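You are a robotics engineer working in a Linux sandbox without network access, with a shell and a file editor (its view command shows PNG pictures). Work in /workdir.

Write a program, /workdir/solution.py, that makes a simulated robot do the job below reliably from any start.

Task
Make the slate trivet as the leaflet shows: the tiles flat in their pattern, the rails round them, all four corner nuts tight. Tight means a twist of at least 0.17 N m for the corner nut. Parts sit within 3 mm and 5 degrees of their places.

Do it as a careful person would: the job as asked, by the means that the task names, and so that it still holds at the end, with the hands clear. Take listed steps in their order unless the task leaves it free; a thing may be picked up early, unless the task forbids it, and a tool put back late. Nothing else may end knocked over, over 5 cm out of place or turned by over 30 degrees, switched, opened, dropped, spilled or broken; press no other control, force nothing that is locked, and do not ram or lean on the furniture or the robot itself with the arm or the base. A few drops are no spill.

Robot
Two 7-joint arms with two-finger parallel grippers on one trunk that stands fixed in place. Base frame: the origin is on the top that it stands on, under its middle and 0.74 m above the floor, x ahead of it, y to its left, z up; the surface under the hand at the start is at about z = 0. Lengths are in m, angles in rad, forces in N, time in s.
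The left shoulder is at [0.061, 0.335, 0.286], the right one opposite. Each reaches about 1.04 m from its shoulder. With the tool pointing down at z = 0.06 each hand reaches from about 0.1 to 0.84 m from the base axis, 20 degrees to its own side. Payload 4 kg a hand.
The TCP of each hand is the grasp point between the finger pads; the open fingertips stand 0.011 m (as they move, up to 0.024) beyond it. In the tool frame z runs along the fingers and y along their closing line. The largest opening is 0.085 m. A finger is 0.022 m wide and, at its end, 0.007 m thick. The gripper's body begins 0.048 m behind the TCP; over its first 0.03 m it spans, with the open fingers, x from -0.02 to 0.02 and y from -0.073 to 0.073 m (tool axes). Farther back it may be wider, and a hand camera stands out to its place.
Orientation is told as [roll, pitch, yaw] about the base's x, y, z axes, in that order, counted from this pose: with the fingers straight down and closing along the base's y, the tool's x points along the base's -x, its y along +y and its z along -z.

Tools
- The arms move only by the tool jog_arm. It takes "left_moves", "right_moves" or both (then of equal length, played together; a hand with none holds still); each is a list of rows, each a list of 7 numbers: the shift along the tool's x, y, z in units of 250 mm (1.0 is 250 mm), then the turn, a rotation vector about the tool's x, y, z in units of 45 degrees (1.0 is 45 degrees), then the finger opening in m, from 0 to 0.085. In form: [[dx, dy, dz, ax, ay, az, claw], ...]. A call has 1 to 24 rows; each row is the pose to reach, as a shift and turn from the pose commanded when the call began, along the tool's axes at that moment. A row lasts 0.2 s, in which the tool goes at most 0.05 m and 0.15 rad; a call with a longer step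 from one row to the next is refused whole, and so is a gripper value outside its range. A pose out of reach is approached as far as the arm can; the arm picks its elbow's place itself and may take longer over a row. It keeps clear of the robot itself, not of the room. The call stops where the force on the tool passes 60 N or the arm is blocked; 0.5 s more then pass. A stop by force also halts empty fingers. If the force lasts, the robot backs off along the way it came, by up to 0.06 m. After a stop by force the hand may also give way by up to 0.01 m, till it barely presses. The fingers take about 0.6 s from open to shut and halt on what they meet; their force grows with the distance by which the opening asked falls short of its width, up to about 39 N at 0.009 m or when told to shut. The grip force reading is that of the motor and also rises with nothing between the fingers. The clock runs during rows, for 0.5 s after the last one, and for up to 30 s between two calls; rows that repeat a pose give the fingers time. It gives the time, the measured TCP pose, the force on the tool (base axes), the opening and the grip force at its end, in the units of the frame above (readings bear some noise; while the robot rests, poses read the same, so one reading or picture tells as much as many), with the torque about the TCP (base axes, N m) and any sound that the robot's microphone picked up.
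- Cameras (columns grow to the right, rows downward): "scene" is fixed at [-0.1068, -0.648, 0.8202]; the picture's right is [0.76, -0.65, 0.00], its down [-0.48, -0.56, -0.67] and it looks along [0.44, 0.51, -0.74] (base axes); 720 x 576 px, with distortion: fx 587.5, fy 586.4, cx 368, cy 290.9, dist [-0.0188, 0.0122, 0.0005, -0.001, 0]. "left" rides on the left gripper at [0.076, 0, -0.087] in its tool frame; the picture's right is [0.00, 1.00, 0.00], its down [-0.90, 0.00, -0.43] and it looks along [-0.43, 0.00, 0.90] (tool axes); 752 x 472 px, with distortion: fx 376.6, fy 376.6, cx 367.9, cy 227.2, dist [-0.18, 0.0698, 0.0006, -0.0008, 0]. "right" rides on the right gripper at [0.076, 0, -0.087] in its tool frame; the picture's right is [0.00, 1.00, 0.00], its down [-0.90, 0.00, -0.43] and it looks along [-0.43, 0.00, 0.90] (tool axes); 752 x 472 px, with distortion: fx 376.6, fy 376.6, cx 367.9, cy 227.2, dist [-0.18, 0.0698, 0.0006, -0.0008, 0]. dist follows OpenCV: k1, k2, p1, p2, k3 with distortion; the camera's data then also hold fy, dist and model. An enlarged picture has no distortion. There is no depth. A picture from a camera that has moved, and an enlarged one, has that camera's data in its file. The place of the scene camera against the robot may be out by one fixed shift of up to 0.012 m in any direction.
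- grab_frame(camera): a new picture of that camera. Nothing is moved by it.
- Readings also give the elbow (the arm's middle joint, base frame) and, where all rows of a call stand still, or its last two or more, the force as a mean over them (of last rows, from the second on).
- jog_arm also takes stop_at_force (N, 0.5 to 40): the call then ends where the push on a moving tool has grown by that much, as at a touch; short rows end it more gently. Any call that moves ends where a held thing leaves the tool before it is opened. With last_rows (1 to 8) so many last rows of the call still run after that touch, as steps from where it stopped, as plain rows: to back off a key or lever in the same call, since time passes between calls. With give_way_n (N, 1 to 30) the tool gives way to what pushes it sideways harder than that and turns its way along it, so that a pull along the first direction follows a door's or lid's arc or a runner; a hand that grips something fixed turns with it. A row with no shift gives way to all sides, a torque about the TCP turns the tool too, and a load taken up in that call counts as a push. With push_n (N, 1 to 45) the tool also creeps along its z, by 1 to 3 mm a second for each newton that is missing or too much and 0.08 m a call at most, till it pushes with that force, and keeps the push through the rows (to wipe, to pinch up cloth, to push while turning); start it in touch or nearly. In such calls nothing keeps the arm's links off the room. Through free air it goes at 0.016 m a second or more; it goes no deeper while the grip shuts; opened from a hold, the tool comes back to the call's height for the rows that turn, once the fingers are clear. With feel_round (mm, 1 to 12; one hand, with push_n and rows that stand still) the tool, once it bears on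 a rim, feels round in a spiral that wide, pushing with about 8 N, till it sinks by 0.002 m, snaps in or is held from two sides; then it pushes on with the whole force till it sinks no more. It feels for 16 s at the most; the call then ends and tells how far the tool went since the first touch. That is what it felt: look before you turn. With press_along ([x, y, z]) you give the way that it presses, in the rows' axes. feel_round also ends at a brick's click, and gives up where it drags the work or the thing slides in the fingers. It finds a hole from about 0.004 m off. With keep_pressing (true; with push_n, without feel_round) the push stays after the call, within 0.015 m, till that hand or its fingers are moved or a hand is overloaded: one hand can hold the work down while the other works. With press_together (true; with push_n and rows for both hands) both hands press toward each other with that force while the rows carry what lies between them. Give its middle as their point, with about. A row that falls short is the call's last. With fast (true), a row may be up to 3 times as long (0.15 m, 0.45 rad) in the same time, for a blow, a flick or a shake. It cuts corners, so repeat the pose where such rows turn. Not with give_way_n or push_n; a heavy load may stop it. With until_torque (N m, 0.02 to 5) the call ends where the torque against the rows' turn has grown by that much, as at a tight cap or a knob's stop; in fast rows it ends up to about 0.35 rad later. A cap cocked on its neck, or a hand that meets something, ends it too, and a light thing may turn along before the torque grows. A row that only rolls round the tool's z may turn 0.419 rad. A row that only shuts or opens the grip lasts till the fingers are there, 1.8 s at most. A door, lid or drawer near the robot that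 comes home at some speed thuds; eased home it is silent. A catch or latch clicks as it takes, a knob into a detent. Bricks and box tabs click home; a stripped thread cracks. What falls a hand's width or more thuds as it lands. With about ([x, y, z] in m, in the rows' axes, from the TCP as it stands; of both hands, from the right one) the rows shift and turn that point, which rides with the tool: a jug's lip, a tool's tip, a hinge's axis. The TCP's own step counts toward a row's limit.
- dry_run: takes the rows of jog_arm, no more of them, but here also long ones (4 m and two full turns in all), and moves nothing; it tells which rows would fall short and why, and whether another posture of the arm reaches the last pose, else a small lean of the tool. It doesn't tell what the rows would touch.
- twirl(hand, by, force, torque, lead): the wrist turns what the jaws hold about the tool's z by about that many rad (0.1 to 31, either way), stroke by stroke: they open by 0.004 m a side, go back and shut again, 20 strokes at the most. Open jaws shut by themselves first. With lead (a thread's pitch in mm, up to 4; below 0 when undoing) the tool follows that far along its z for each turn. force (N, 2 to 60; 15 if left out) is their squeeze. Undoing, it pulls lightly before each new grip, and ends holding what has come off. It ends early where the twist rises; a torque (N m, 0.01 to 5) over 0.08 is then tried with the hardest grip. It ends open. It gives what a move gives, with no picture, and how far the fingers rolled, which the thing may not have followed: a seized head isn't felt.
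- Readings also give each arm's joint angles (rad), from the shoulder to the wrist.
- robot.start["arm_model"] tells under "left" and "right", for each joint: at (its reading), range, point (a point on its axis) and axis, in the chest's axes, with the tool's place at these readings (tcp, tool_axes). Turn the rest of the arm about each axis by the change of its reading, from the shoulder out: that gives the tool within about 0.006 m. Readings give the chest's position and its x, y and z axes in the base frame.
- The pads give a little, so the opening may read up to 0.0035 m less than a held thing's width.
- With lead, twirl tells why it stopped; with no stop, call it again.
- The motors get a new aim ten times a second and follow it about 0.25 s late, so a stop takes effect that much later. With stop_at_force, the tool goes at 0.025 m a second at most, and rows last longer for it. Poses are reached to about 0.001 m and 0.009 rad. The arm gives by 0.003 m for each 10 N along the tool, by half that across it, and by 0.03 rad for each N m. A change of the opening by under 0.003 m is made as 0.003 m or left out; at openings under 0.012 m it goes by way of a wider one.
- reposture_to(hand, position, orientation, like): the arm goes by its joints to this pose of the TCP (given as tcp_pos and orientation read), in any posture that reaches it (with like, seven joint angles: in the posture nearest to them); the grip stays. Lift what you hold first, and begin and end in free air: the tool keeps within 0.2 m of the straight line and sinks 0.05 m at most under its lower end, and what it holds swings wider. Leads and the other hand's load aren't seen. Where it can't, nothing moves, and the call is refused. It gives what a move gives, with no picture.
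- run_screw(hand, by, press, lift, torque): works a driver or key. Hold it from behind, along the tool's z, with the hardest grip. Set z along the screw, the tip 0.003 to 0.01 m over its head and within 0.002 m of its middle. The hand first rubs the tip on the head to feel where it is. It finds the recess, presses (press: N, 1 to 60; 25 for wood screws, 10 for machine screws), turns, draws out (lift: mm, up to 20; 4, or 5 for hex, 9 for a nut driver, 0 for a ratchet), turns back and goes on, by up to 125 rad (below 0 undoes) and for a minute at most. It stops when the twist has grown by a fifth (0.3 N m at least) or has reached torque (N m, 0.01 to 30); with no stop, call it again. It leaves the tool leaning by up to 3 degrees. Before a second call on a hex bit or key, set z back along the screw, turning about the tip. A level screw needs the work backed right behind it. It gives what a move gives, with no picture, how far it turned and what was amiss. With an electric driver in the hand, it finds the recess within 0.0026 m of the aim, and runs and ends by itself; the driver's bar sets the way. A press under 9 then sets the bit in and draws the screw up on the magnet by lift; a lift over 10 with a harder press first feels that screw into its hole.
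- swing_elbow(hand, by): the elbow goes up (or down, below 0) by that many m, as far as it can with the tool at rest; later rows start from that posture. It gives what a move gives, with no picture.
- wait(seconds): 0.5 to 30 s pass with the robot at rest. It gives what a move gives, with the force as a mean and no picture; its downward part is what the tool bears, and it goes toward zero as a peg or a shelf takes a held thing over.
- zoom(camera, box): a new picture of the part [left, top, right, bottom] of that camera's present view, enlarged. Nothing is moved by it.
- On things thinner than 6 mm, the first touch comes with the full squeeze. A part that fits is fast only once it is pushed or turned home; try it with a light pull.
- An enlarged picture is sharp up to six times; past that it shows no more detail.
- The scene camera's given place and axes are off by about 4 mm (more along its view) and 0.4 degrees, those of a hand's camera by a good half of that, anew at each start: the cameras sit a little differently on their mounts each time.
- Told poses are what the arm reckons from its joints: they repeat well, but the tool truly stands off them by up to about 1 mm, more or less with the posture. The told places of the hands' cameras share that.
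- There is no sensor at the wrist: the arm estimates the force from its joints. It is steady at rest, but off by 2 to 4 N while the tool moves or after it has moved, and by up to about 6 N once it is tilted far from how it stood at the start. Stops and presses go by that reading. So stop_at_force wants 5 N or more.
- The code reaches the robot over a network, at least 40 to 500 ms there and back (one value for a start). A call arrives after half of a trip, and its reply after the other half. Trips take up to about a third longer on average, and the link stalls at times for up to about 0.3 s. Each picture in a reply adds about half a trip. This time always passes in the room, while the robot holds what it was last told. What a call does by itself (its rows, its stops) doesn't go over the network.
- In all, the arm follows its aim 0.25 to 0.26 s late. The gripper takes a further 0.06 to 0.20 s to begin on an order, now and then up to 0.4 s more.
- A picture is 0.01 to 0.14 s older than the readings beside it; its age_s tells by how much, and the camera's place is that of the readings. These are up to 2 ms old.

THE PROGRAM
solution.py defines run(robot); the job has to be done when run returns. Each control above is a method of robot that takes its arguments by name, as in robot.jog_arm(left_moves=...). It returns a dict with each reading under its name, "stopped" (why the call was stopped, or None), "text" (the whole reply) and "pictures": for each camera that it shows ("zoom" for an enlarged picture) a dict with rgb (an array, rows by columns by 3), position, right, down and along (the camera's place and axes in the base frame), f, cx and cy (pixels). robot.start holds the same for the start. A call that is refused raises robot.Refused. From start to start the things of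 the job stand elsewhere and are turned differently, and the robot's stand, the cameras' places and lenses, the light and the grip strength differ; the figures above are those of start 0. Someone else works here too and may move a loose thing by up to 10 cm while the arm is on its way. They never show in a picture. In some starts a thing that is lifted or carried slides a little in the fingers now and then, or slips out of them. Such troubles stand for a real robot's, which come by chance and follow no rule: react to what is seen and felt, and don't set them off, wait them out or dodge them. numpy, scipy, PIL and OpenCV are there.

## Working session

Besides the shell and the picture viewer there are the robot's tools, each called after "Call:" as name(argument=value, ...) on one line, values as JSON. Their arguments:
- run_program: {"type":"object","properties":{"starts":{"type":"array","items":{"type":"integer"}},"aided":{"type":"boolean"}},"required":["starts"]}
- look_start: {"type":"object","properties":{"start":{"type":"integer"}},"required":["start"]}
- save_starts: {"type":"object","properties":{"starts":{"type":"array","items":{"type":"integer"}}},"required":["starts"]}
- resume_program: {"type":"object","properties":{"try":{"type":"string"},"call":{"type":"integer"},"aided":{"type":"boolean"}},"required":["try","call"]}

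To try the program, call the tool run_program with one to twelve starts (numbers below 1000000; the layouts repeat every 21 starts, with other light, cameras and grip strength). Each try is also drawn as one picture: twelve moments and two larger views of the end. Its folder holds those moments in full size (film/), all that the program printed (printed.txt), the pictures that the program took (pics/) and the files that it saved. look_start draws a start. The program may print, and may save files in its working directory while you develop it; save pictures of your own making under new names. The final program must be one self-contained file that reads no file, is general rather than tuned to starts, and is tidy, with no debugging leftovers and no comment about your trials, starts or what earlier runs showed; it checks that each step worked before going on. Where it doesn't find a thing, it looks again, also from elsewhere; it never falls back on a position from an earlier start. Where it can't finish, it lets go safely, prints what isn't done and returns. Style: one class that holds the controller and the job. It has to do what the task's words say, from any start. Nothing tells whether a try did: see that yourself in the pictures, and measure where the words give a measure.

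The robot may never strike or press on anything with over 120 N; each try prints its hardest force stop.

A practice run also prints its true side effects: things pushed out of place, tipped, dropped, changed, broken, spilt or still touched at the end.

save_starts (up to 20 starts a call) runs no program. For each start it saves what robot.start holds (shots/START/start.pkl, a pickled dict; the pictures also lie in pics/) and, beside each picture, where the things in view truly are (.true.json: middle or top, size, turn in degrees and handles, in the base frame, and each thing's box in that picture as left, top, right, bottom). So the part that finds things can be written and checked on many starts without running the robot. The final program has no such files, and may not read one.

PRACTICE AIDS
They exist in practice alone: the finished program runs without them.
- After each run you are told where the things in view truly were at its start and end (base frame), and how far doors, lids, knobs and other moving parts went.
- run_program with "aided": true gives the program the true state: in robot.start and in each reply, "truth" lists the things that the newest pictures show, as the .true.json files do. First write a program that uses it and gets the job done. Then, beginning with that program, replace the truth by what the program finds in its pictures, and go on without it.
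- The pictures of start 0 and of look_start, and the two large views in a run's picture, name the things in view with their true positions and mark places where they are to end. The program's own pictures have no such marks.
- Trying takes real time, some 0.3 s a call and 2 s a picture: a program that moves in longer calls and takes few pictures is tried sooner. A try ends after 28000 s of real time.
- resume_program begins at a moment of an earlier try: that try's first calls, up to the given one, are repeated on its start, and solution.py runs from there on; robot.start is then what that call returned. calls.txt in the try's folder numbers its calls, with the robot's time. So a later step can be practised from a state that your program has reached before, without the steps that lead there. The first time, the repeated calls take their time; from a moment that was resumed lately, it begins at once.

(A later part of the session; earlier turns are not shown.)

View /workdir/tmp/a.png

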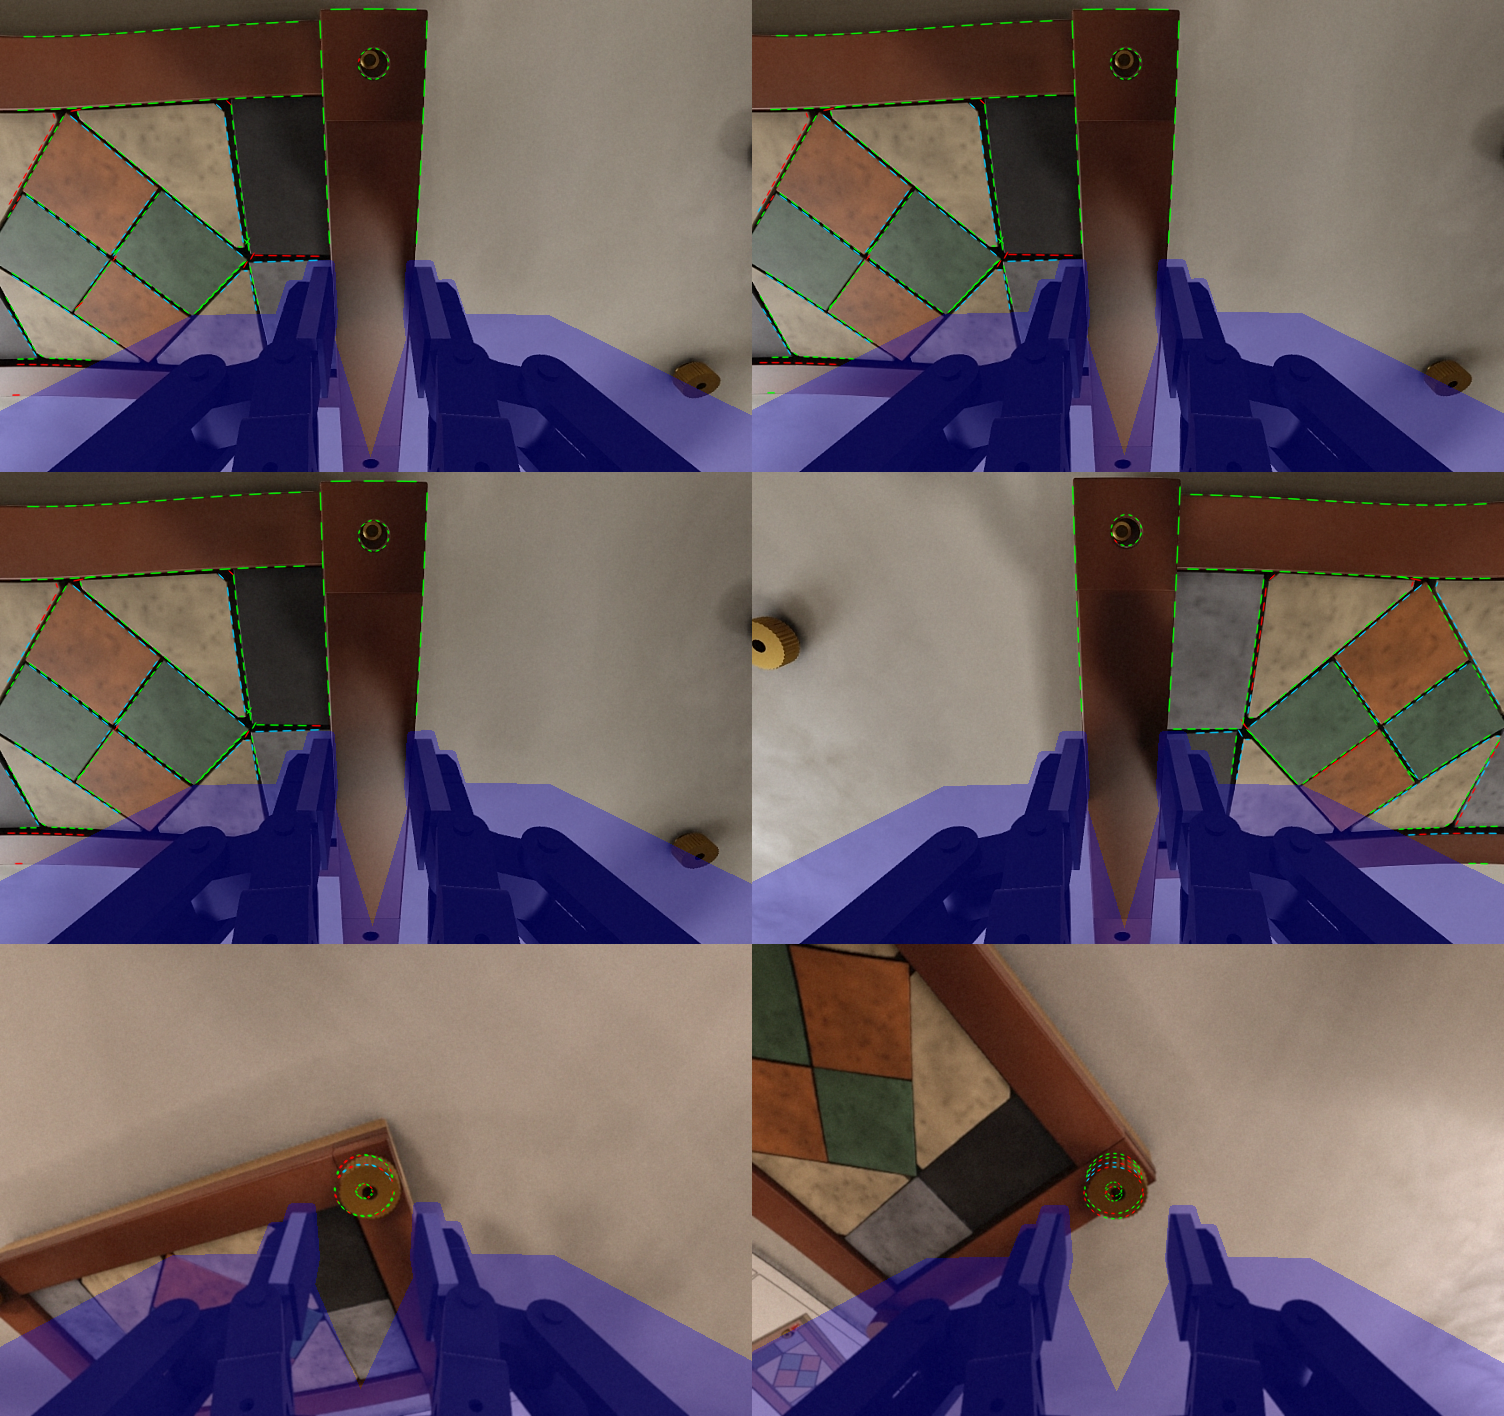

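```bash
cd /workdir; ls; wc -l src/*.py; cat build.sh; cat tmp/devrun.py
```

```text
build.sh
lib0.py
lib1.py
lib2.py
pics
runs
shots
solution.py
src
start0
tmp
  342 src/a_head.py
  193 src/b_vision.py
  212 src/c_find.py
  159 src/d_arm.py
  904 src/e_job.py
 1810 total
#!/bin/bash
# usage: build.sh [extra dev file]
cd /workdir
python - "$@" <<'P'
import glob,sys
parts=[open(f).read().rstrip('\n') for f in sorted(glob.glob('src/[a-e]_*.py'))]+[open(f).read().rstrip('\n') for f in sys.argv[1:]]
open('solution.py','w').write('\n\n\n'.join(parts)+'\n')
P
python -c "import ast;ast.parse(open('solution.py').read())" && wc -l solution.py
import pickle, os, json, time, traceback


class Dev(TrivetMaker):
    count = 0
    log = None

    def call(self, control, **arguments):
        self.count += 1
        reply = super().call(control, **arguments)
        slim = {k: v for k, v in reply.items() if k != "pictures"}
        slim["pictures"] = {c: {k: v for k, v in p.items() if k != "rgb"} for c, p in reply.get("pictures", {}).items()}
        with open("replies.pkl", "ab") as f:
            pickle.dump((self.count, control, arguments, slim), f)
        return reply

    def say(self, text):
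        super().say(f"[{self.count}] {text}")

    def checkpoint(self):
        state = {k: v for k, v in vars(self).items() if k != "robot"}
        state["readings"] = {k: v for k, v in self.readings.items() if k not in ("pictures", "truth")}
        os.makedirs("state", exist_ok=True)
        pickle.dump(state, open(f"state/{self.count}.pkl", "wb"))

    def advance(self, seats):
        self.checkpoint()
        return super().advance(seats)


def run(robot):
    if "arm_model" in robot.start and robot.start["clock"] < 0.01:
        return Dev(robot).work()
    job = Dev.__new__(Dev)
    vars(job).update(pickle.load(open(open("/workdir/tmp/resume.txt").read().strip(), "rb")))
    job.robot = robot
    job.readings.update(robot.start)
    job.find_room = job.prepare = lambda: None
    job.work()
```

```bash
cd /workdir; cat src/a_head.py src/b_vision.py
```

```text
"""Assemble the slate trivet of the leaflet with two arms and their hand cameras."""
import itertools
from types import SimpleNamespace as Item

import cv2
import numpy as np
from scipy import ndimage
from scipy.optimize import least_squares
from scipy.spatial import Delaunay
from scipy.spatial.distance import cdist
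from scipy.spatial.transform import Rotation

HANDS = ("left", "right")
TURN = 2 * np.pi

# The kit (m). Board axes: x along its length, origin in the middle of its top.
BOARD_LENGTH, BOARD_WIDTH, BOARD_HEIGHT, SLAB_HEIGHT = 0.276, 0.192, 0.020, 0.0163
FIELD_X, FIELD_Y = 0.112, 0.070
STUD_X, STUD_Y, STUD_HEIGHT, STUD_RADIUS = 0.125, 0.083, 0.029, 0.003
TILE_HEIGHT, TILE_INSET = 0.012, 0.0007
RAIL_WIDTH, RAIL_HEIGHT, LAP_LENGTH, HOLE_RADIUS = 0.026, 0.016, 0.0275, 0.0037
NUT_RADIUS, NUT_HEIGHT, NUT_COLLAR, THREAD_LENGTH, THREAD_PITCH = 0.0127, 0.014, 0.004, 0.006, 0.001
BEVEL = 0.00015
PAGE_WIDTH, PAGE_HEIGHT, PAGE_LEAN, STAND_DEPTH = 0.420, 0.306, 0.51, 0.2
PAGE_DRAWINGS = list(itertools.product((-0.134, 0, 0.134), (0.046, 0.131, 0.218)))

# The robot (m, rad).
WIDE_OPEN, DRAG_OPENING, FINGER_HALF, HAND_LENGTH = 0.085, 0.014, 0.011, 0.310
ROW_SHIFT, ROW_TURN, ROW_ROLL, MOST_ROWS = 0.04, 0.13, 0.41, 24
ROW_UNITS = np.repeat([0.25, np.pi / 4], 3)
TOOL_DOWN = np.diag([-1.0, 1.0, -1.0, 1.0])
TRAVEL_HEIGHT = 0.062


# ---------------------------------------------------------------- poses

def pose(x=0.0, y=0.0, z=0.0, yaw=0.0):
    c, s = np.cos(yaw), np.sin(yaw)
    return np.array([[c, -s, 0, x], [s, c, 0, y], [0, 0, 1, z], [0, 0, 0, 1.0]])


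def screw(six):
    """The pose with this shift and rotation vector."""
    out = np.eye(4)
    out[:3, :3] = Rotation.from_rotvec(six[3:]).as_matrix()
    out[:3, 3] = six[:3]
    return out


def unscrew(frame):
    return np.r_[frame[:3, 3], Rotation.from_matrix(frame[:3, :3]).as_rotvec()]


def inverse(frame):
    out = np.eye(4)
    out[:3, :3] = frame[:3, :3].T
    out[:3, 3] = -frame[:3, :3].T @ frame[:3, 3]
    return out


def carry(frame, points):
    return np.asarray(points) @ frame[:3, :3].T + frame[:3, 3]


def heading(frame):
    return np.arctan2(frame[1, 0], frame[0, 0])


def wrap(angle, period=TURN):
    return (angle + period / 2) % period - period / 2


def unit(vectors):
    return vectors / np.maximum(np.linalg.norm(vectors, axis=-1, keepdims=True), 1e-12)


def levelled(frame, z=None):
    return pose(frame[0, 3], frame[1, 3], frame[2, 3] if z is None else z, heading(frame))


def raised(frame, by):
    return pose(z=by) @ frame


def tilted(angle):
    """A tool that points down, tipped about its closing line toward its camera's side."""
    return TOOL_DOWN @ screw([0, 0, 0, 0, angle, 0])


def slope(frame):
    """Angle between a frame's z axis and the vertical line."""
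    return np.arccos(min(1.0, abs(frame[2, 2])))


# ---------------------------------------------------------------- shapes

EDGE, LINE, RIM = 0, 1, 2
UP, DOWN = np.array([0, 0, 1.0]), np.array([0, 0, -1.0])


def rectangle(x0, x1, y0, y1):
    return np.array([[x0, y0], [x1, y0], [x1, y1], [x0, y1]], float)


def circle(x, y, radius, corners):
    angles = np.arange(corners) * TURN / corners
    return np.c_[x + radius * np.cos(angles), y + radius * np.sin(angles)]


def prism(outline, bottom, top):
    """A convex solid over a counter-clockwise outline, with its bounding planes."""
    along = unit(np.roll(outline, -1, 0) - outline)
    outward = np.c_[along[:, 1], -along[:, 0], np.zeros(len(along))]
    normals = np.vstack([outward, [0, 0, 1], [0, 0, -1]])
    offsets = np.r_[(outward[:, :2] * outline).sum(1), top, -bottom]
    corners = np.vstack([np.c_[outline, np.full(len(outline), z)] for z in (bottom, top)])
    return Item(outline=outline, bottom=bottom, top=top, normals=normals, offsets=offsets, corners=corners)


def placed(solid, frame):
    normals = solid.normals @ frame[:3, :3].T
    return Item(normals=normals, offsets=solid.offsets + normals @ frame[:3, 3], corners=carry(frame, solid.corners))


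def outside(solid, points):
    """How far points are outside a convex solid at least (below 0 inside)."""
    return (points @ solid.normals.T - solid.offsets).max(-1)


def hides(solid, points, eye, grow=0.0):
    """Which lines of sight from the points to the eye pass through the solid."""
    near = points @ solid.normals.T - solid.offsets - grow
    far = solid.normals @ eye - solid.offsets - grow
    crossing = near / np.where(np.abs(near - far) < 1e-12, 1e-12, near - far)
    enter = np.where((near > 0) & (far <= 0), crossing, 0).max(1)
    leave = np.where((near <= 0) & (far > 0), crossing, 1).min(1)
    return (enter < leave) & ~((near > 0) & (far > 0)).any(1)


def gaps(solids, others, shifts=np.zeros((1, 3))):
    """The least gap between solids and others for each shift (below 0 if they overlap); headroom counts fourfold."""
    least, reach = np.full(len(shifts), 0.05), np.abs(shifts).max() * 1.5 + 0.05
    for solid, other in itertools.product(solids, others):
        normals = np.vstack([other.normals, -solid.normals])
        normals = normals * np.where(np.abs(normals[:, 2:]) > 0.99, 4, 1)
        apart = (solid.corners @ normals.T).min(0) - (other.corners @ normals.T).max(0)
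        if apart.max() < reach:
            least = np.minimum(least, (apart + shifts @ normals.T).max(1))
    return least


def free_ways(solid, others, shifts):
    """Along which shifts a solid slides without running into others."""
    free = np.ones(len(shifts), bool)
    for other in others:
        allowed = min(0.0, gaps([solid], [other])[0]) - 0.0002
        for share in (0.03, 0.1, 0.2, 0.35, 0.5, 0.65, 0.8, 1.0):
            free &= gaps([solid], [other], share * shifts) > allowed
    return free


def level_grid(reach, step):
    steps = np.arange(-round(reach / step), round(reach / step) + 1) * step
    return np.dstack(np.meshgrid(steps, steps, [0.0])).reshape(-1, 3)


def strokes(a, b, spacing, face, other, role, trim=0.0012):
    """Short pieces of the edge a-b between two faces: middle, direction, half length, normals, role."""
    a, b = np.array([a, b], float) - BEVEL * (face + other) * (role == EDGE)
    length = np.linalg.norm(b - a)
    trim = min(trim, 0.15 * length)
    count = max(1, int(round((length - 2 * trim) / spacing)))
    half = (length - 2 * trim) / count / 2
    along = (b - a) / length
    return [np.r_[a + along * (trim + (2 * k + 1) * half), along, half, face, other, role] for k in range(count)]


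def shape(solids, spacing, extra=(), uprights=True):
    """Solids together with the pieces of their edges that lie on the outside."""
    rows = []
    for solid in solids:
        count = len(solid.outline)
        own = []
        for k in range(count):
            a, b, side = solid.outline[k], solid.outline[(k + 1) % count], solid.normals[k]
            own += strokes([*a, solid.top], [*b, solid.top], spacing, UP, side, EDGE)
            own += strokes([*a, solid.bottom], [*b, solid.bottom], spacing, DOWN, side, EDGE)
            if uprights:
                own += strokes([*b, solid.bottom], [*b, solid.top], 0.02, solid.normals[(k + 1) % count], side, EDGE)
        rows += [row for row in own if all(outside(other, row[:3]) > 2 * BEVEL for other in solids if other is not solid)]
    widest = max(solids, key=lambda solid: np.ptp(solid.outline[:, 0]))
    return Item(solids=solids, edges=np.array(rows + list(extra)), outline=widest.outline, top=solids[-1].top,
                body=prism(widest.outline, solids[0].bottom, solids[-1].top))


def joined(pieces):
    """One model out of several, each given with its pose."""
    edges, solids = [], []
    for model, frame in pieces:
        rows = model.edges.copy()
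        rows[:, :3] = carry(frame, rows[:, :3])
        for first in (3, 7, 10):
            rows[:, first:first + 3] = rows[:, first:first + 3] @ frame[:3, :3].T
        edges.append(rows)
        solids += [placed(solid, frame) for solid in model.solids]
    return Item(edges=np.vstack(edges), solids=solids)


def rim(x, y, z, radius):
    ring = circle(x, y, radius / np.cos(np.pi / 12), 12)
    return [row for a, b in zip(ring, np.roll(ring, -1, 0)) for row in strokes([*a, z], [*b, z], 1, UP, UP, RIM, 0.0003)]


def rail_shape(length, lap_on_top):
    half, side, middle = length / 2, RAIL_WIDTH / 2, length / 2 - LAP_LENGTH
    low, high = (0, RAIL_HEIGHT / 2), (RAIL_HEIGHT / 2, RAIL_HEIGHT)
    whole, inner = rectangle(-half, half, -side, side), rectangle(-middle, middle, -side, side)
    solids = [prism(inner if lap_on_top else whole, *low), prism(whole if lap_on_top else inner, *high)]
    top = RAIL_HEIGHT if lap_on_top else RAIL_HEIGHT / 2
    return shape(solids, 0.007, rim(half - side, 0, top, HOLE_RADIUS) + rim(side - half, 0, top, HOLE_RADIUS))


def board_shape():
    a, h = FIELD_Y, FIELD_Y / 2
    lines = [((a, 0), (h, h)), ((h, h), (0, a)), ((0, a), (-h, h)), ((-h, h), (-a, 0)), ((0, 0), (h, h)),
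             ((0, 0), (-h, h)), ((a, 0), (a, a)), ((a, 0), (a, -a)), ((a, 0), (FIELD_X, 0))]
    marks = [row for sign in (1, -1) for p, q in np.array(lines) * sign
             for row in strokes([*p, 0], [*q, 0], 0.007, UP, UP, LINE, 0.004)]
    slab = prism(rectangle(-BOARD_LENGTH / 2, BOARD_LENGTH / 2, -BOARD_WIDTH / 2, BOARD_WIDTH / 2), -SLAB_HEIGHT, 0)
    return shape([slab], 0.010, marks)


def page_shape():
    xs, ys = np.linspace(-0.201, 0.201, 4), np.linspace(0.007, 0.2735, 4)
    lines = [((x, ys[0]), (x, ys[-1])) for x in xs] + [((xs[0], y), (xs[-1], y)) for y in ys]
    return Item(solids=[], edges=np.array([row for p, q in lines for row in strokes([*p, 0], [*q, 0], 0.02, UP, UP, LINE)]))


SQUARE_HALF = FIELD_Y / np.sqrt(8) - TILE_INSET
END_HALF_X, END_HALF_Y = (FIELD_X - FIELD_Y) / 2 - TILE_INSET, FIELD_Y / 2 - TILE_INSET
CORNER_LEG, CORNER_CLIP = FIELD_Y - TILE_INSET * (2 + np.sqrt(2)), 0.004
CORNER_MIDDLE = CORNER_LEG / 3
CORNER_OUTLINE = np.array([[CORNER_CLIP, 0], [CORNER_LEG - CORNER_CLIP, 0], [CORNER_LEG - CORNER_CLIP, CORNER_CLIP],
                           [CORNER_CLIP, CORNER_LEG - CORNER_CLIP], [0, CORNER_LEG - CORNER_CLIP],
                           [0, CORNER_CLIP]]) - CORNER_MIDDLE
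SQUARE = shape([prism(rectangle(-SQUARE_HALF, SQUARE_HALF, -SQUARE_HALF, SQUARE_HALF), 0, TILE_HEIGHT)], 0.006)
END = shape([prism(rectangle(-END_HALF_X, END_HALF_X, -END_HALF_Y, END_HALF_Y), 0, TILE_HEIGHT)], 0.006)
CORNER = shape([prism(CORNER_OUTLINE, 0, TILE_HEIGHT)], 0.006)
NUT = shape([prism(circle(0, 0, NUT_RADIUS, 24), NUT_COLLAR, NUT_HEIGHT)], 1, rim(0, 0, NUT_HEIGHT, 0.0034), uprights=False)
BOARD, PAGE = board_shape(), page_shape()
STUDS = [prism(circle(x, y, STUD_RADIUS, 8), 0, STUD_HEIGHT) for x in (STUD_X, -STUD_X) for y in (STUD_Y, -STUD_Y)]
PAGE_MOUNTING = screw([0, 0, 0.003, np.pi / 2 - PAGE_LEAN, 0, 0])
PAGE_TOP = PAGE_HEIGHT * PAGE_MOUNTING[1:3, 1]
LEAFLET = placed(prism(np.array([[0, 0], [STAND_DEPTH, 0], PAGE_TOP + (0.004, 0), PAGE_TOP]),
                       -PAGE_WIDTH / 2, PAGE_WIDTH / 2), np.eye(4)[[2, 0, 1, 3]])
WALL = prism(rectangle(-3, 3, 0, 1), -1, 3)


def kind(model, period, width, grips, tips=0.002, tilt=0.5, release=0.0005, touches=((0, 0),)):
    """A kind of part.

    period: the turn after which it looks the same (0 for a round one); width: the opening that holds it;
    grips: x, y and yaw of the fingers on it; tips: their height over its bottom; tilt: how far the tool may lean
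    when it lays the part; release: how high over its seat it is let go; touches: where fingertips can drag it.
    """
    return Item(shape=model, period=period, width=width, grips=grips, tips=tips, tilt=tilt, release=release,
                touches=touches)


# A rail is held so that the camera looks down on the hole at one end.
CORNER_GRIP = (CORNER_LEG + CORNER_CLIP) / 4 - CORNER_MIDDLE
SQUARE_KIND = kind(SQUARE, np.pi / 2, 2 * SQUARE_HALF, [(0, 0, 0)])
END_KIND = kind(END, np.pi, 2 * END_HALF_X, [(0, 0, np.pi / 2)])
KINDS = {
    "long rail": kind(rail_shape(BOARD_LENGTH, False), np.pi, RAIL_WIDTH, [(-0.05, 0, 0)], 0.005, 0.25, 0.002,
                      [(0, 0), (0.09, 0), (-0.09, 0)]),
    "short rail": kind(rail_shape(BOARD_WIDTH, True), np.pi, RAIL_WIDTH, [(-0.01, 0, 0)], 0.008, 0.0, 0.0055,
                       [(0, 0), (0.06, 0), (-0.06, 0)]),
    "orange tile": SQUARE_KIND,
    "green tile": SQUARE_KIND,
    "beige tile": kind(CORNER, TURN, (CORNER_LEG - CORNER_CLIP) / np.sqrt(2),
                       [(CORNER_GRIP, CORNER_GRIP, yaw) for yaw in (0.75 * np.pi, -0.25 * np.pi)],
                       touches=[(-0.0025, -0.0025)]),
    "grey tile": END_KIND,
    "black tile": END_KIND,
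    "nut": kind(NUT, 0.0, 0.024, [(0, 0, 0)], tilt=0.0, release=THREAD_LENGTH),
}


def leaflet_steps():
    """The leaflet's steps in their order, each with the seats of its parts in board axes."""
    corner, half = FIELD_Y - TILE_INSET - CORNER_MIDDLE, FIELD_Y / 2
    # End tiles keep clear of the short rails, and the first of a pair goes against the long rail to leave room.
    end, snug = (FIELD_X + FIELD_Y) / 2 - 0.0005, half + 0.001
    steps = [[("long rail", pose(0, STUD_Y))],
             [("orange tile", pose(0, half, 0, np.pi / 4))],
             [("green tile", pose(half, 0, 0, np.pi / 4))],
             [("beige tile", pose(corner, corner, 0, np.pi)), ("beige tile", pose(corner, -corner, 0, np.pi / 2))],
             [("black tile", pose(end, snug))],
             [("grey tile", pose(end, -half))],
             [("short rail", pose(STUD_X, 0, 0, np.pi / 2))],
             [("nut", pose(STUD_X, y, RAIL_HEIGHT)) for y in (STUD_Y, -STUD_Y)]]
    return [[Item(name=name, frame=pose(yaw=turn) @ frame, laid=None, done=False)
             for turn in (0, np.pi) for name, frame in step] for step in steps]


def body(name, frame):
    return placed(KINDS[name].shape.body, frame)


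def nearest_turn(name, frame, reference):
    """Of a part's poses that look the same, the one that is turned most like the reference."""
    period, turn = KINDS[name].period, heading(inverse(frame) @ reference)
    return frame @ pose(yaw=turn - wrap(turn, period) if period else turn)


def ways_to_hold(name, most_tilt):
    """Tool poses in a part's axes: one row for each way to hold it, with all its turns that look the same."""
    sort = KINDS[name]
    turns = np.arange(0, TURN - 0.01, sort.period or TURN / 10)
    return np.array([[pose(yaw=turn) @ pose(x, y, sort.tips, yaw)
                      @ pose(-FINGER_HALF * np.sin(tilt), 0, FINGER_HALF * abs(np.sin(tilt)))
                      @ tilted(tilt) @ pose(z=-tip_length(sort.width)) for turn in turns]
                     for x, y, yaw in sort.grips for tilt in (0, 0.25, -0.25, 0.5, -0.5, 0.8, -0.8)
                     if abs(tilt) <= most_tilt])


def tip_length(opening):
    """How far the fingertips stand beyond the TCP: they swing on links."""
    return 0.0243 - 0.0574 * (1 - np.sqrt(1 - (opening / 0.1148 - 0.1) ** 2))


def finger_solids(tool, opening):
    """Pad and holder of each finger."""
    tip, solids = tip_length(opening), []
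    for sign in (1, -1):
        for half, inner, outer, front in ((FINGER_HALF, 0, 0.007, tip), (0.0072, 0.007, 0.0132, tip - 0.006)):
            y0, y1 = sorted((sign * (opening / 2 + inner), sign * (opening / 2 + outer)))
            solids.append(placed(prism(rectangle(-half, half, y0, y1), tip - 0.038, front), tool))
    return solids


# ---------------------------------------------------------------- pictures

# Tones are the logs of brightness, of red over blue and of red over green.
TONE_MIX = np.array([[1 / 3, 1, 1], [1 / 3, 0, -1], [1 / 3, -1, 0]], np.float32)
STEP = 0.5


def make_view(picture, frame=None):
    """A picture with its camera."""
    if frame is None:
        frame = np.eye(4)
        axes = np.array([picture["right"], picture["down"], picture["along"]], float).T
        frame[:3, :3] = Rotation.from_matrix(axes).as_matrix()
        frame[:3, 3] = picture["position"]
    rgb = np.asarray(picture["rgb"], np.float32) + 12
    return Item(light=rgb ** 1.8, tones=np.log(rgb) @ TONE_MIX, frame=frame, blocked=np.zeros(rgb.shape[:2], np.uint8),
                focal=np.array([picture["f"], picture.get("fy", picture["f"])], float),
                centre=np.array([picture["cx"], picture["cy"]], float),
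                dist=np.array(picture.get("dist", np.zeros(5)), float))


def project(view, points):
    """Pixels of points given in the base frame; what is behind the camera lands far outside."""
    local = (points - view.frame[:3, 3]) @ view.frame[:3, :3]
    depth = np.maximum(local[..., 2], 1e-3)
    x, y = np.clip(local[..., 0] / depth, -4, 4), np.clip(local[..., 1] / depth, -4, 4)
    k1, k2, p1, p2, k3 = view.dist
    rr = x * x + y * y
    held = np.minimum(rr, 2.2)
    radial = 1 + held * (k1 + held * (k2 + held * k3))
    bent = np.stack([x * radial + 2 * p1 * x * y + p2 * (rr + 2 * x * x),
                     y * radial + p1 * (rr + 2 * y * y) + 2 * p2 * x * y], -1)
    return np.where(local[..., 2:] > 1e-3, bent * view.focal + view.centre, -1e4)


def on_level(view, pixels, z):
    """Where the rays through these pixels meet the level z."""
    matrix = np.array([[view.focal[0], 0, view.centre[0]], [0, view.focal[1], view.centre[1]], [0, 0, 1]])
    flat = cv2.undistortPointsIter(np.asarray(pixels, float).reshape(-1, 1, 2), matrix, view.dist, None, None,
                                   (3, 30, 1e-8)).reshape(-1, 2)
    rays = np.c_[flat, np.ones(len(flat))] @ view.frame[:3, :3].T
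    return view.frame[:3, 3] + rays * ((z - view.frame[2, 3]) / np.minimum(rays[:, 2], -1e-3))[:, None]


def in_sight(view, pixels, border=4):
    height, width = view.blocked.shape
    x, y = pixels[..., 0], pixels[..., 1]
    inside = (x >= border) & (x < width - border) & (y >= border) & (y < height - border)
    return inside & (view.blocked[np.clip(y, 0, height - 1).astype(int), np.clip(x, 0, width - 1).astype(int)] == 0)


def sample(image, pixels):
    grid = pixels.reshape(pixels.shape[0], -1, 2).astype(np.float32)
    values = cv2.remap(image, grid, None, cv2.INTER_LINEAR, borderMode=cv2.BORDER_REPLICATE)
    return values.reshape(*pixels.shape[:-1], *image.shape[2:])


def block_out(view, corners, grow=0):
    """Mark the convex hull of these points as hidden."""
    ahead = (corners - view.frame[:3, 3]) @ view.frame[:3, 2] > 0.01
    if ahead.sum() >= 3:
        hull = cv2.convexHull(project(view, corners[ahead]).round().astype(np.int32))
        cv2.fillConvexPoly(view.blocked, hull, 1)
        if grow:
            cv2.polylines(view.blocked, [hull], True, 1, 2 * grow)


def block_fingers(view, tool, opening):
    grow = int(round(view.focal[0] / 110))
    for solid in finger_solids(tool, opening):
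        block_out(view, solid.corners, grow)
    root = tip_length(opening) - 0.036
    for sign in (1, -1):
        links = [(opening / 2 - 0.002, root), (opening / 2 + 0.030, root - 0.002), (0.074, -0.05), (0.0, -0.05)]
        block_out(view, carry(tool, [(x, sign * y, z) for y, z in links for x in (-0.018, 0.018)]), grow)


def block_balls(view, balls):
    """Mark what these balls (x, y, z, radius) hide."""
    for *centre, radius in balls:
        away = centre - view.frame[:3, 3]
        if np.linalg.norm(away) > 1.2 * radius:
            across = unit(np.cross(away, view.frame[:3, 1]))
            ring = circle(0, 0, radius / np.sqrt(1 - radius ** 2 / (away @ away)), 12)
            block_out(view, centre + ring @ np.array([across, unit(np.cross(away, across))]))


def visible_edges(view, model, frame, blockers):
    """The pieces of a model's edges that the camera sees, which of them form its outline, and what share of it."""
    eye = carry(inverse(frame), view.frame[:3, 3])
    edges = model.edges
    sight = unit(eye - edges[:, :3])
    first, second = (sight * edges[:, 7:10]).sum(1), (sight * edges[:, 10:13]).sum(1)
    outline = (first > 0) != (second > 0)
    keep = outline | (np.minimum(first, second) > 0.12)
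    keep &= np.abs((sight * edges[:, 3:6]).sum(1)) < 0.9
    for solid in model.solids:
        keep &= ~hides(solid, edges[:, :3], eye, -2 * BEVEL)
    outline |= edges[:, 13] != EDGE
    facing = max(1, (keep & outline).sum())
    for sign in (-1, 1):
        ends = carry(frame, edges[:, :3] + sign * edges[:, 3:6] * edges[:, 6:7])
        keep &= in_sight(view, project(view, ends))
        for solid in blockers:
            keep &= ~hides(solid, ends, view.frame[:3, 3], 0.0004)
    return edges[keep], outline[keep], (keep & outline).sum() / facing


def edge_pixels(view, edges, frame):
    """Nine pixels along each piece of edge, and its normal in the picture."""
    spread = np.linspace(-1, 1, 9)[None, :, None]
    pixels = project(view, carry(frame, edges[:, None, :3] + spread * (edges[:, 3:6] * edges[:, 6:7])[:, None]))
    along = unit(pixels[:, -1] - pixels[:, 0])
    return pixels, np.c_[-along[:, 1], along[:, 0]]


def edge_responses(view, edges, pixels, normals, reach):
    """The contrast found across each piece of edge at each offset."""
    pad, count = 8, int(np.ceil(reach / STEP))
    offsets = np.arange(-count - pad, count + pad + 1) * STEP
    spots = pixels[:, None] + offsets[None, :, None, None] * normals[:, None, None]
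    profile = sample(view.light, spots).mean(2)
    level = ndimage.uniform_filter1d(ndimage.maximum_filter1d(profile, 2 * pad + 1, axis=1), 3, axis=1)
    slopes = ndimage.gaussian_filter1d(profile, 1.5, axis=1, order=1) / level
    steps = 4 * np.linalg.norm(slopes @ TONE_MIX * (1, 1.6, 2.2), axis=2)
    lines = 14 * (ndimage.gaussian_filter1d(profile, 2.0, axis=1, order=2) / level).mean(2)
    response = np.where(edges[:, 13:] == LINE, np.maximum(lines, 0), steps) * in_sight(view, spots[:, :, 4], 1)
    return offsets[pad:-pad], response[:, pad:-pad]


def best_match(jacobian, strengths, offsets, slack, finest):
    """The change of pose that lays most edge pieces on found edges, by a search from coarse to fine."""
    dice, index = np.random.default_rng(0), np.arange(len(jacobian))
    changes = np.vstack([np.zeros(6), dice.normal(size=(1500, 6)) * slack])
    width = max(finest, offsets[-1] / 6)
    while True:
        span = int(np.ceil(1.5 * width / STEP))
        dome = -0.4 * (np.arange(-span, span + 1) * STEP / width) ** 2
        near = ndimage.grey_dilation(strengths, structure=dome[None], mode="constant").clip(0)
        near[:, [0, -1]] = 0
        bins = np.clip((changes @ jacobian.T - offsets[0]) / STEP + 0.5, 0, len(offsets) - 1).astype(int)
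        score = near[index, bins].sum(1) - 0.15 * ((changes / slack) ** 2).sum(1)
        changes = changes[np.argsort(-score)[:50]]
        if width <= finest:
            return changes[0]
        scaled = jacobian * slack / (0.6 * width)
        spread = np.linalg.cholesky(np.linalg.inv(scaled.T @ scaled / len(scaled) + 4 * np.eye(6)))
        changes = np.vstack([changes, changes.repeat(30, 0) + dice.normal(size=(1500, 6)) @ spread.T * slack])
        width = max(finest, 0.6 * width)


def fit(view, model, frame, slack, blockers=()):
    """Fit a model to the edges of a picture.

    slack gives, for each shift and turn in the model's own axes, how far the guess may be out.
    The result holds the pose, the share of the outline that was found, and the pose's uncertainty.
    """
    slack, start = np.maximum(np.array(slack, float), 1e-7), frame
    finest = max(0.7, 0.00025 * view.focal[0] / np.linalg.norm(frame[:3, 3] - view.frame[:3, 3]))
    for stage, leeway in enumerate((slack, slack / 4, slack * 0)):
        edges, outline, whole = visible_edges(view, model, frame, blockers)
        if outline.sum() < 4:
            return Item(frame=start, share=0.0, whole=0.0, seen=0, doubt=slack)
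        pixels, normals = edge_pixels(view, edges, frame)
        nudges = [project(view, carry(frame @ screw(1e-5 * axis), edges[:, :3])) for axis in np.eye(6)]
        jacobian = np.stack([((nudged - pixels[:, 4]) * normals).sum(1) / 1e-5 for nudged in nudges], 1)
        reach = min(70, 2.2 * np.linalg.norm(jacobian * leeway, axis=1).max() + 3 * finest)
        offsets, response = edge_responses(view, edges, pixels, normals, reach)
        peaks = np.where(response >= ndimage.maximum_filter1d(response, 3), response, 0)
        strengths = peaks ** 2 / (peaks ** 2 + 0.1 ** 2) * np.where(outline, 1.0, 0.4)[:, None]
        if stage < 2:
            frame = frame @ screw(best_match(jacobian, strengths, offsets, leeway, finest))
    drift, change, index = unscrew(inverse(start) @ frame), np.zeros(6), np.arange(len(edges))
    for _ in range(6):
        nearness = np.exp(-0.5 * ((offsets - (jacobian @ change)[:, None]) / finest) ** 2)
        best = np.clip((strengths * nearness).argmax(1), 1, len(offsets) - 2)
        before, peak, after = (response[index, best + k] for k in (-1, 0, 1))
        found = offsets[best] + STEP * np.clip(0.5 * (before - after) / np.minimum(before - 2 * peak + after, -1e-6), -1, 1)
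        miss = (found - jacobian @ change) / finest
        weight = strengths[index, best] / (1 + miss ** 2) ** 2 / finest ** 2
        normal = jacobian.T @ (weight[:, None] * jacobian) + np.diag(1 / slack ** 2)
        change = np.linalg.solve(normal, jacobian.T @ (weight * found) - drift / slack ** 2)
    good = (np.abs(miss) < 1.6) & (peaks[index, best] > 0.06)
    return Item(frame=frame @ screw(change), share=good[outline].mean(), whole=whole, seen=int(outline.sum()), edges=edges,
                good=good, outline=outline, normals=normals, pixels=pixels[:, 4] + normals * found[:, None],
                doubt=np.sqrt(np.diag(np.linalg.inv(normal))))


def misses(view, result, frame):
    """By how many millimetres the edges found in a fit miss the model, were it at this pose."""
    points = carry(frame, result.edges[result.good, :3])
    across = ((project(view, points) - result.pixels[result.good]) * result.normals[result.good]).sum(1)
    return 1000 * across * np.linalg.norm(points - view.frame[:3, 3], axis=1) / view.focal[0]
```

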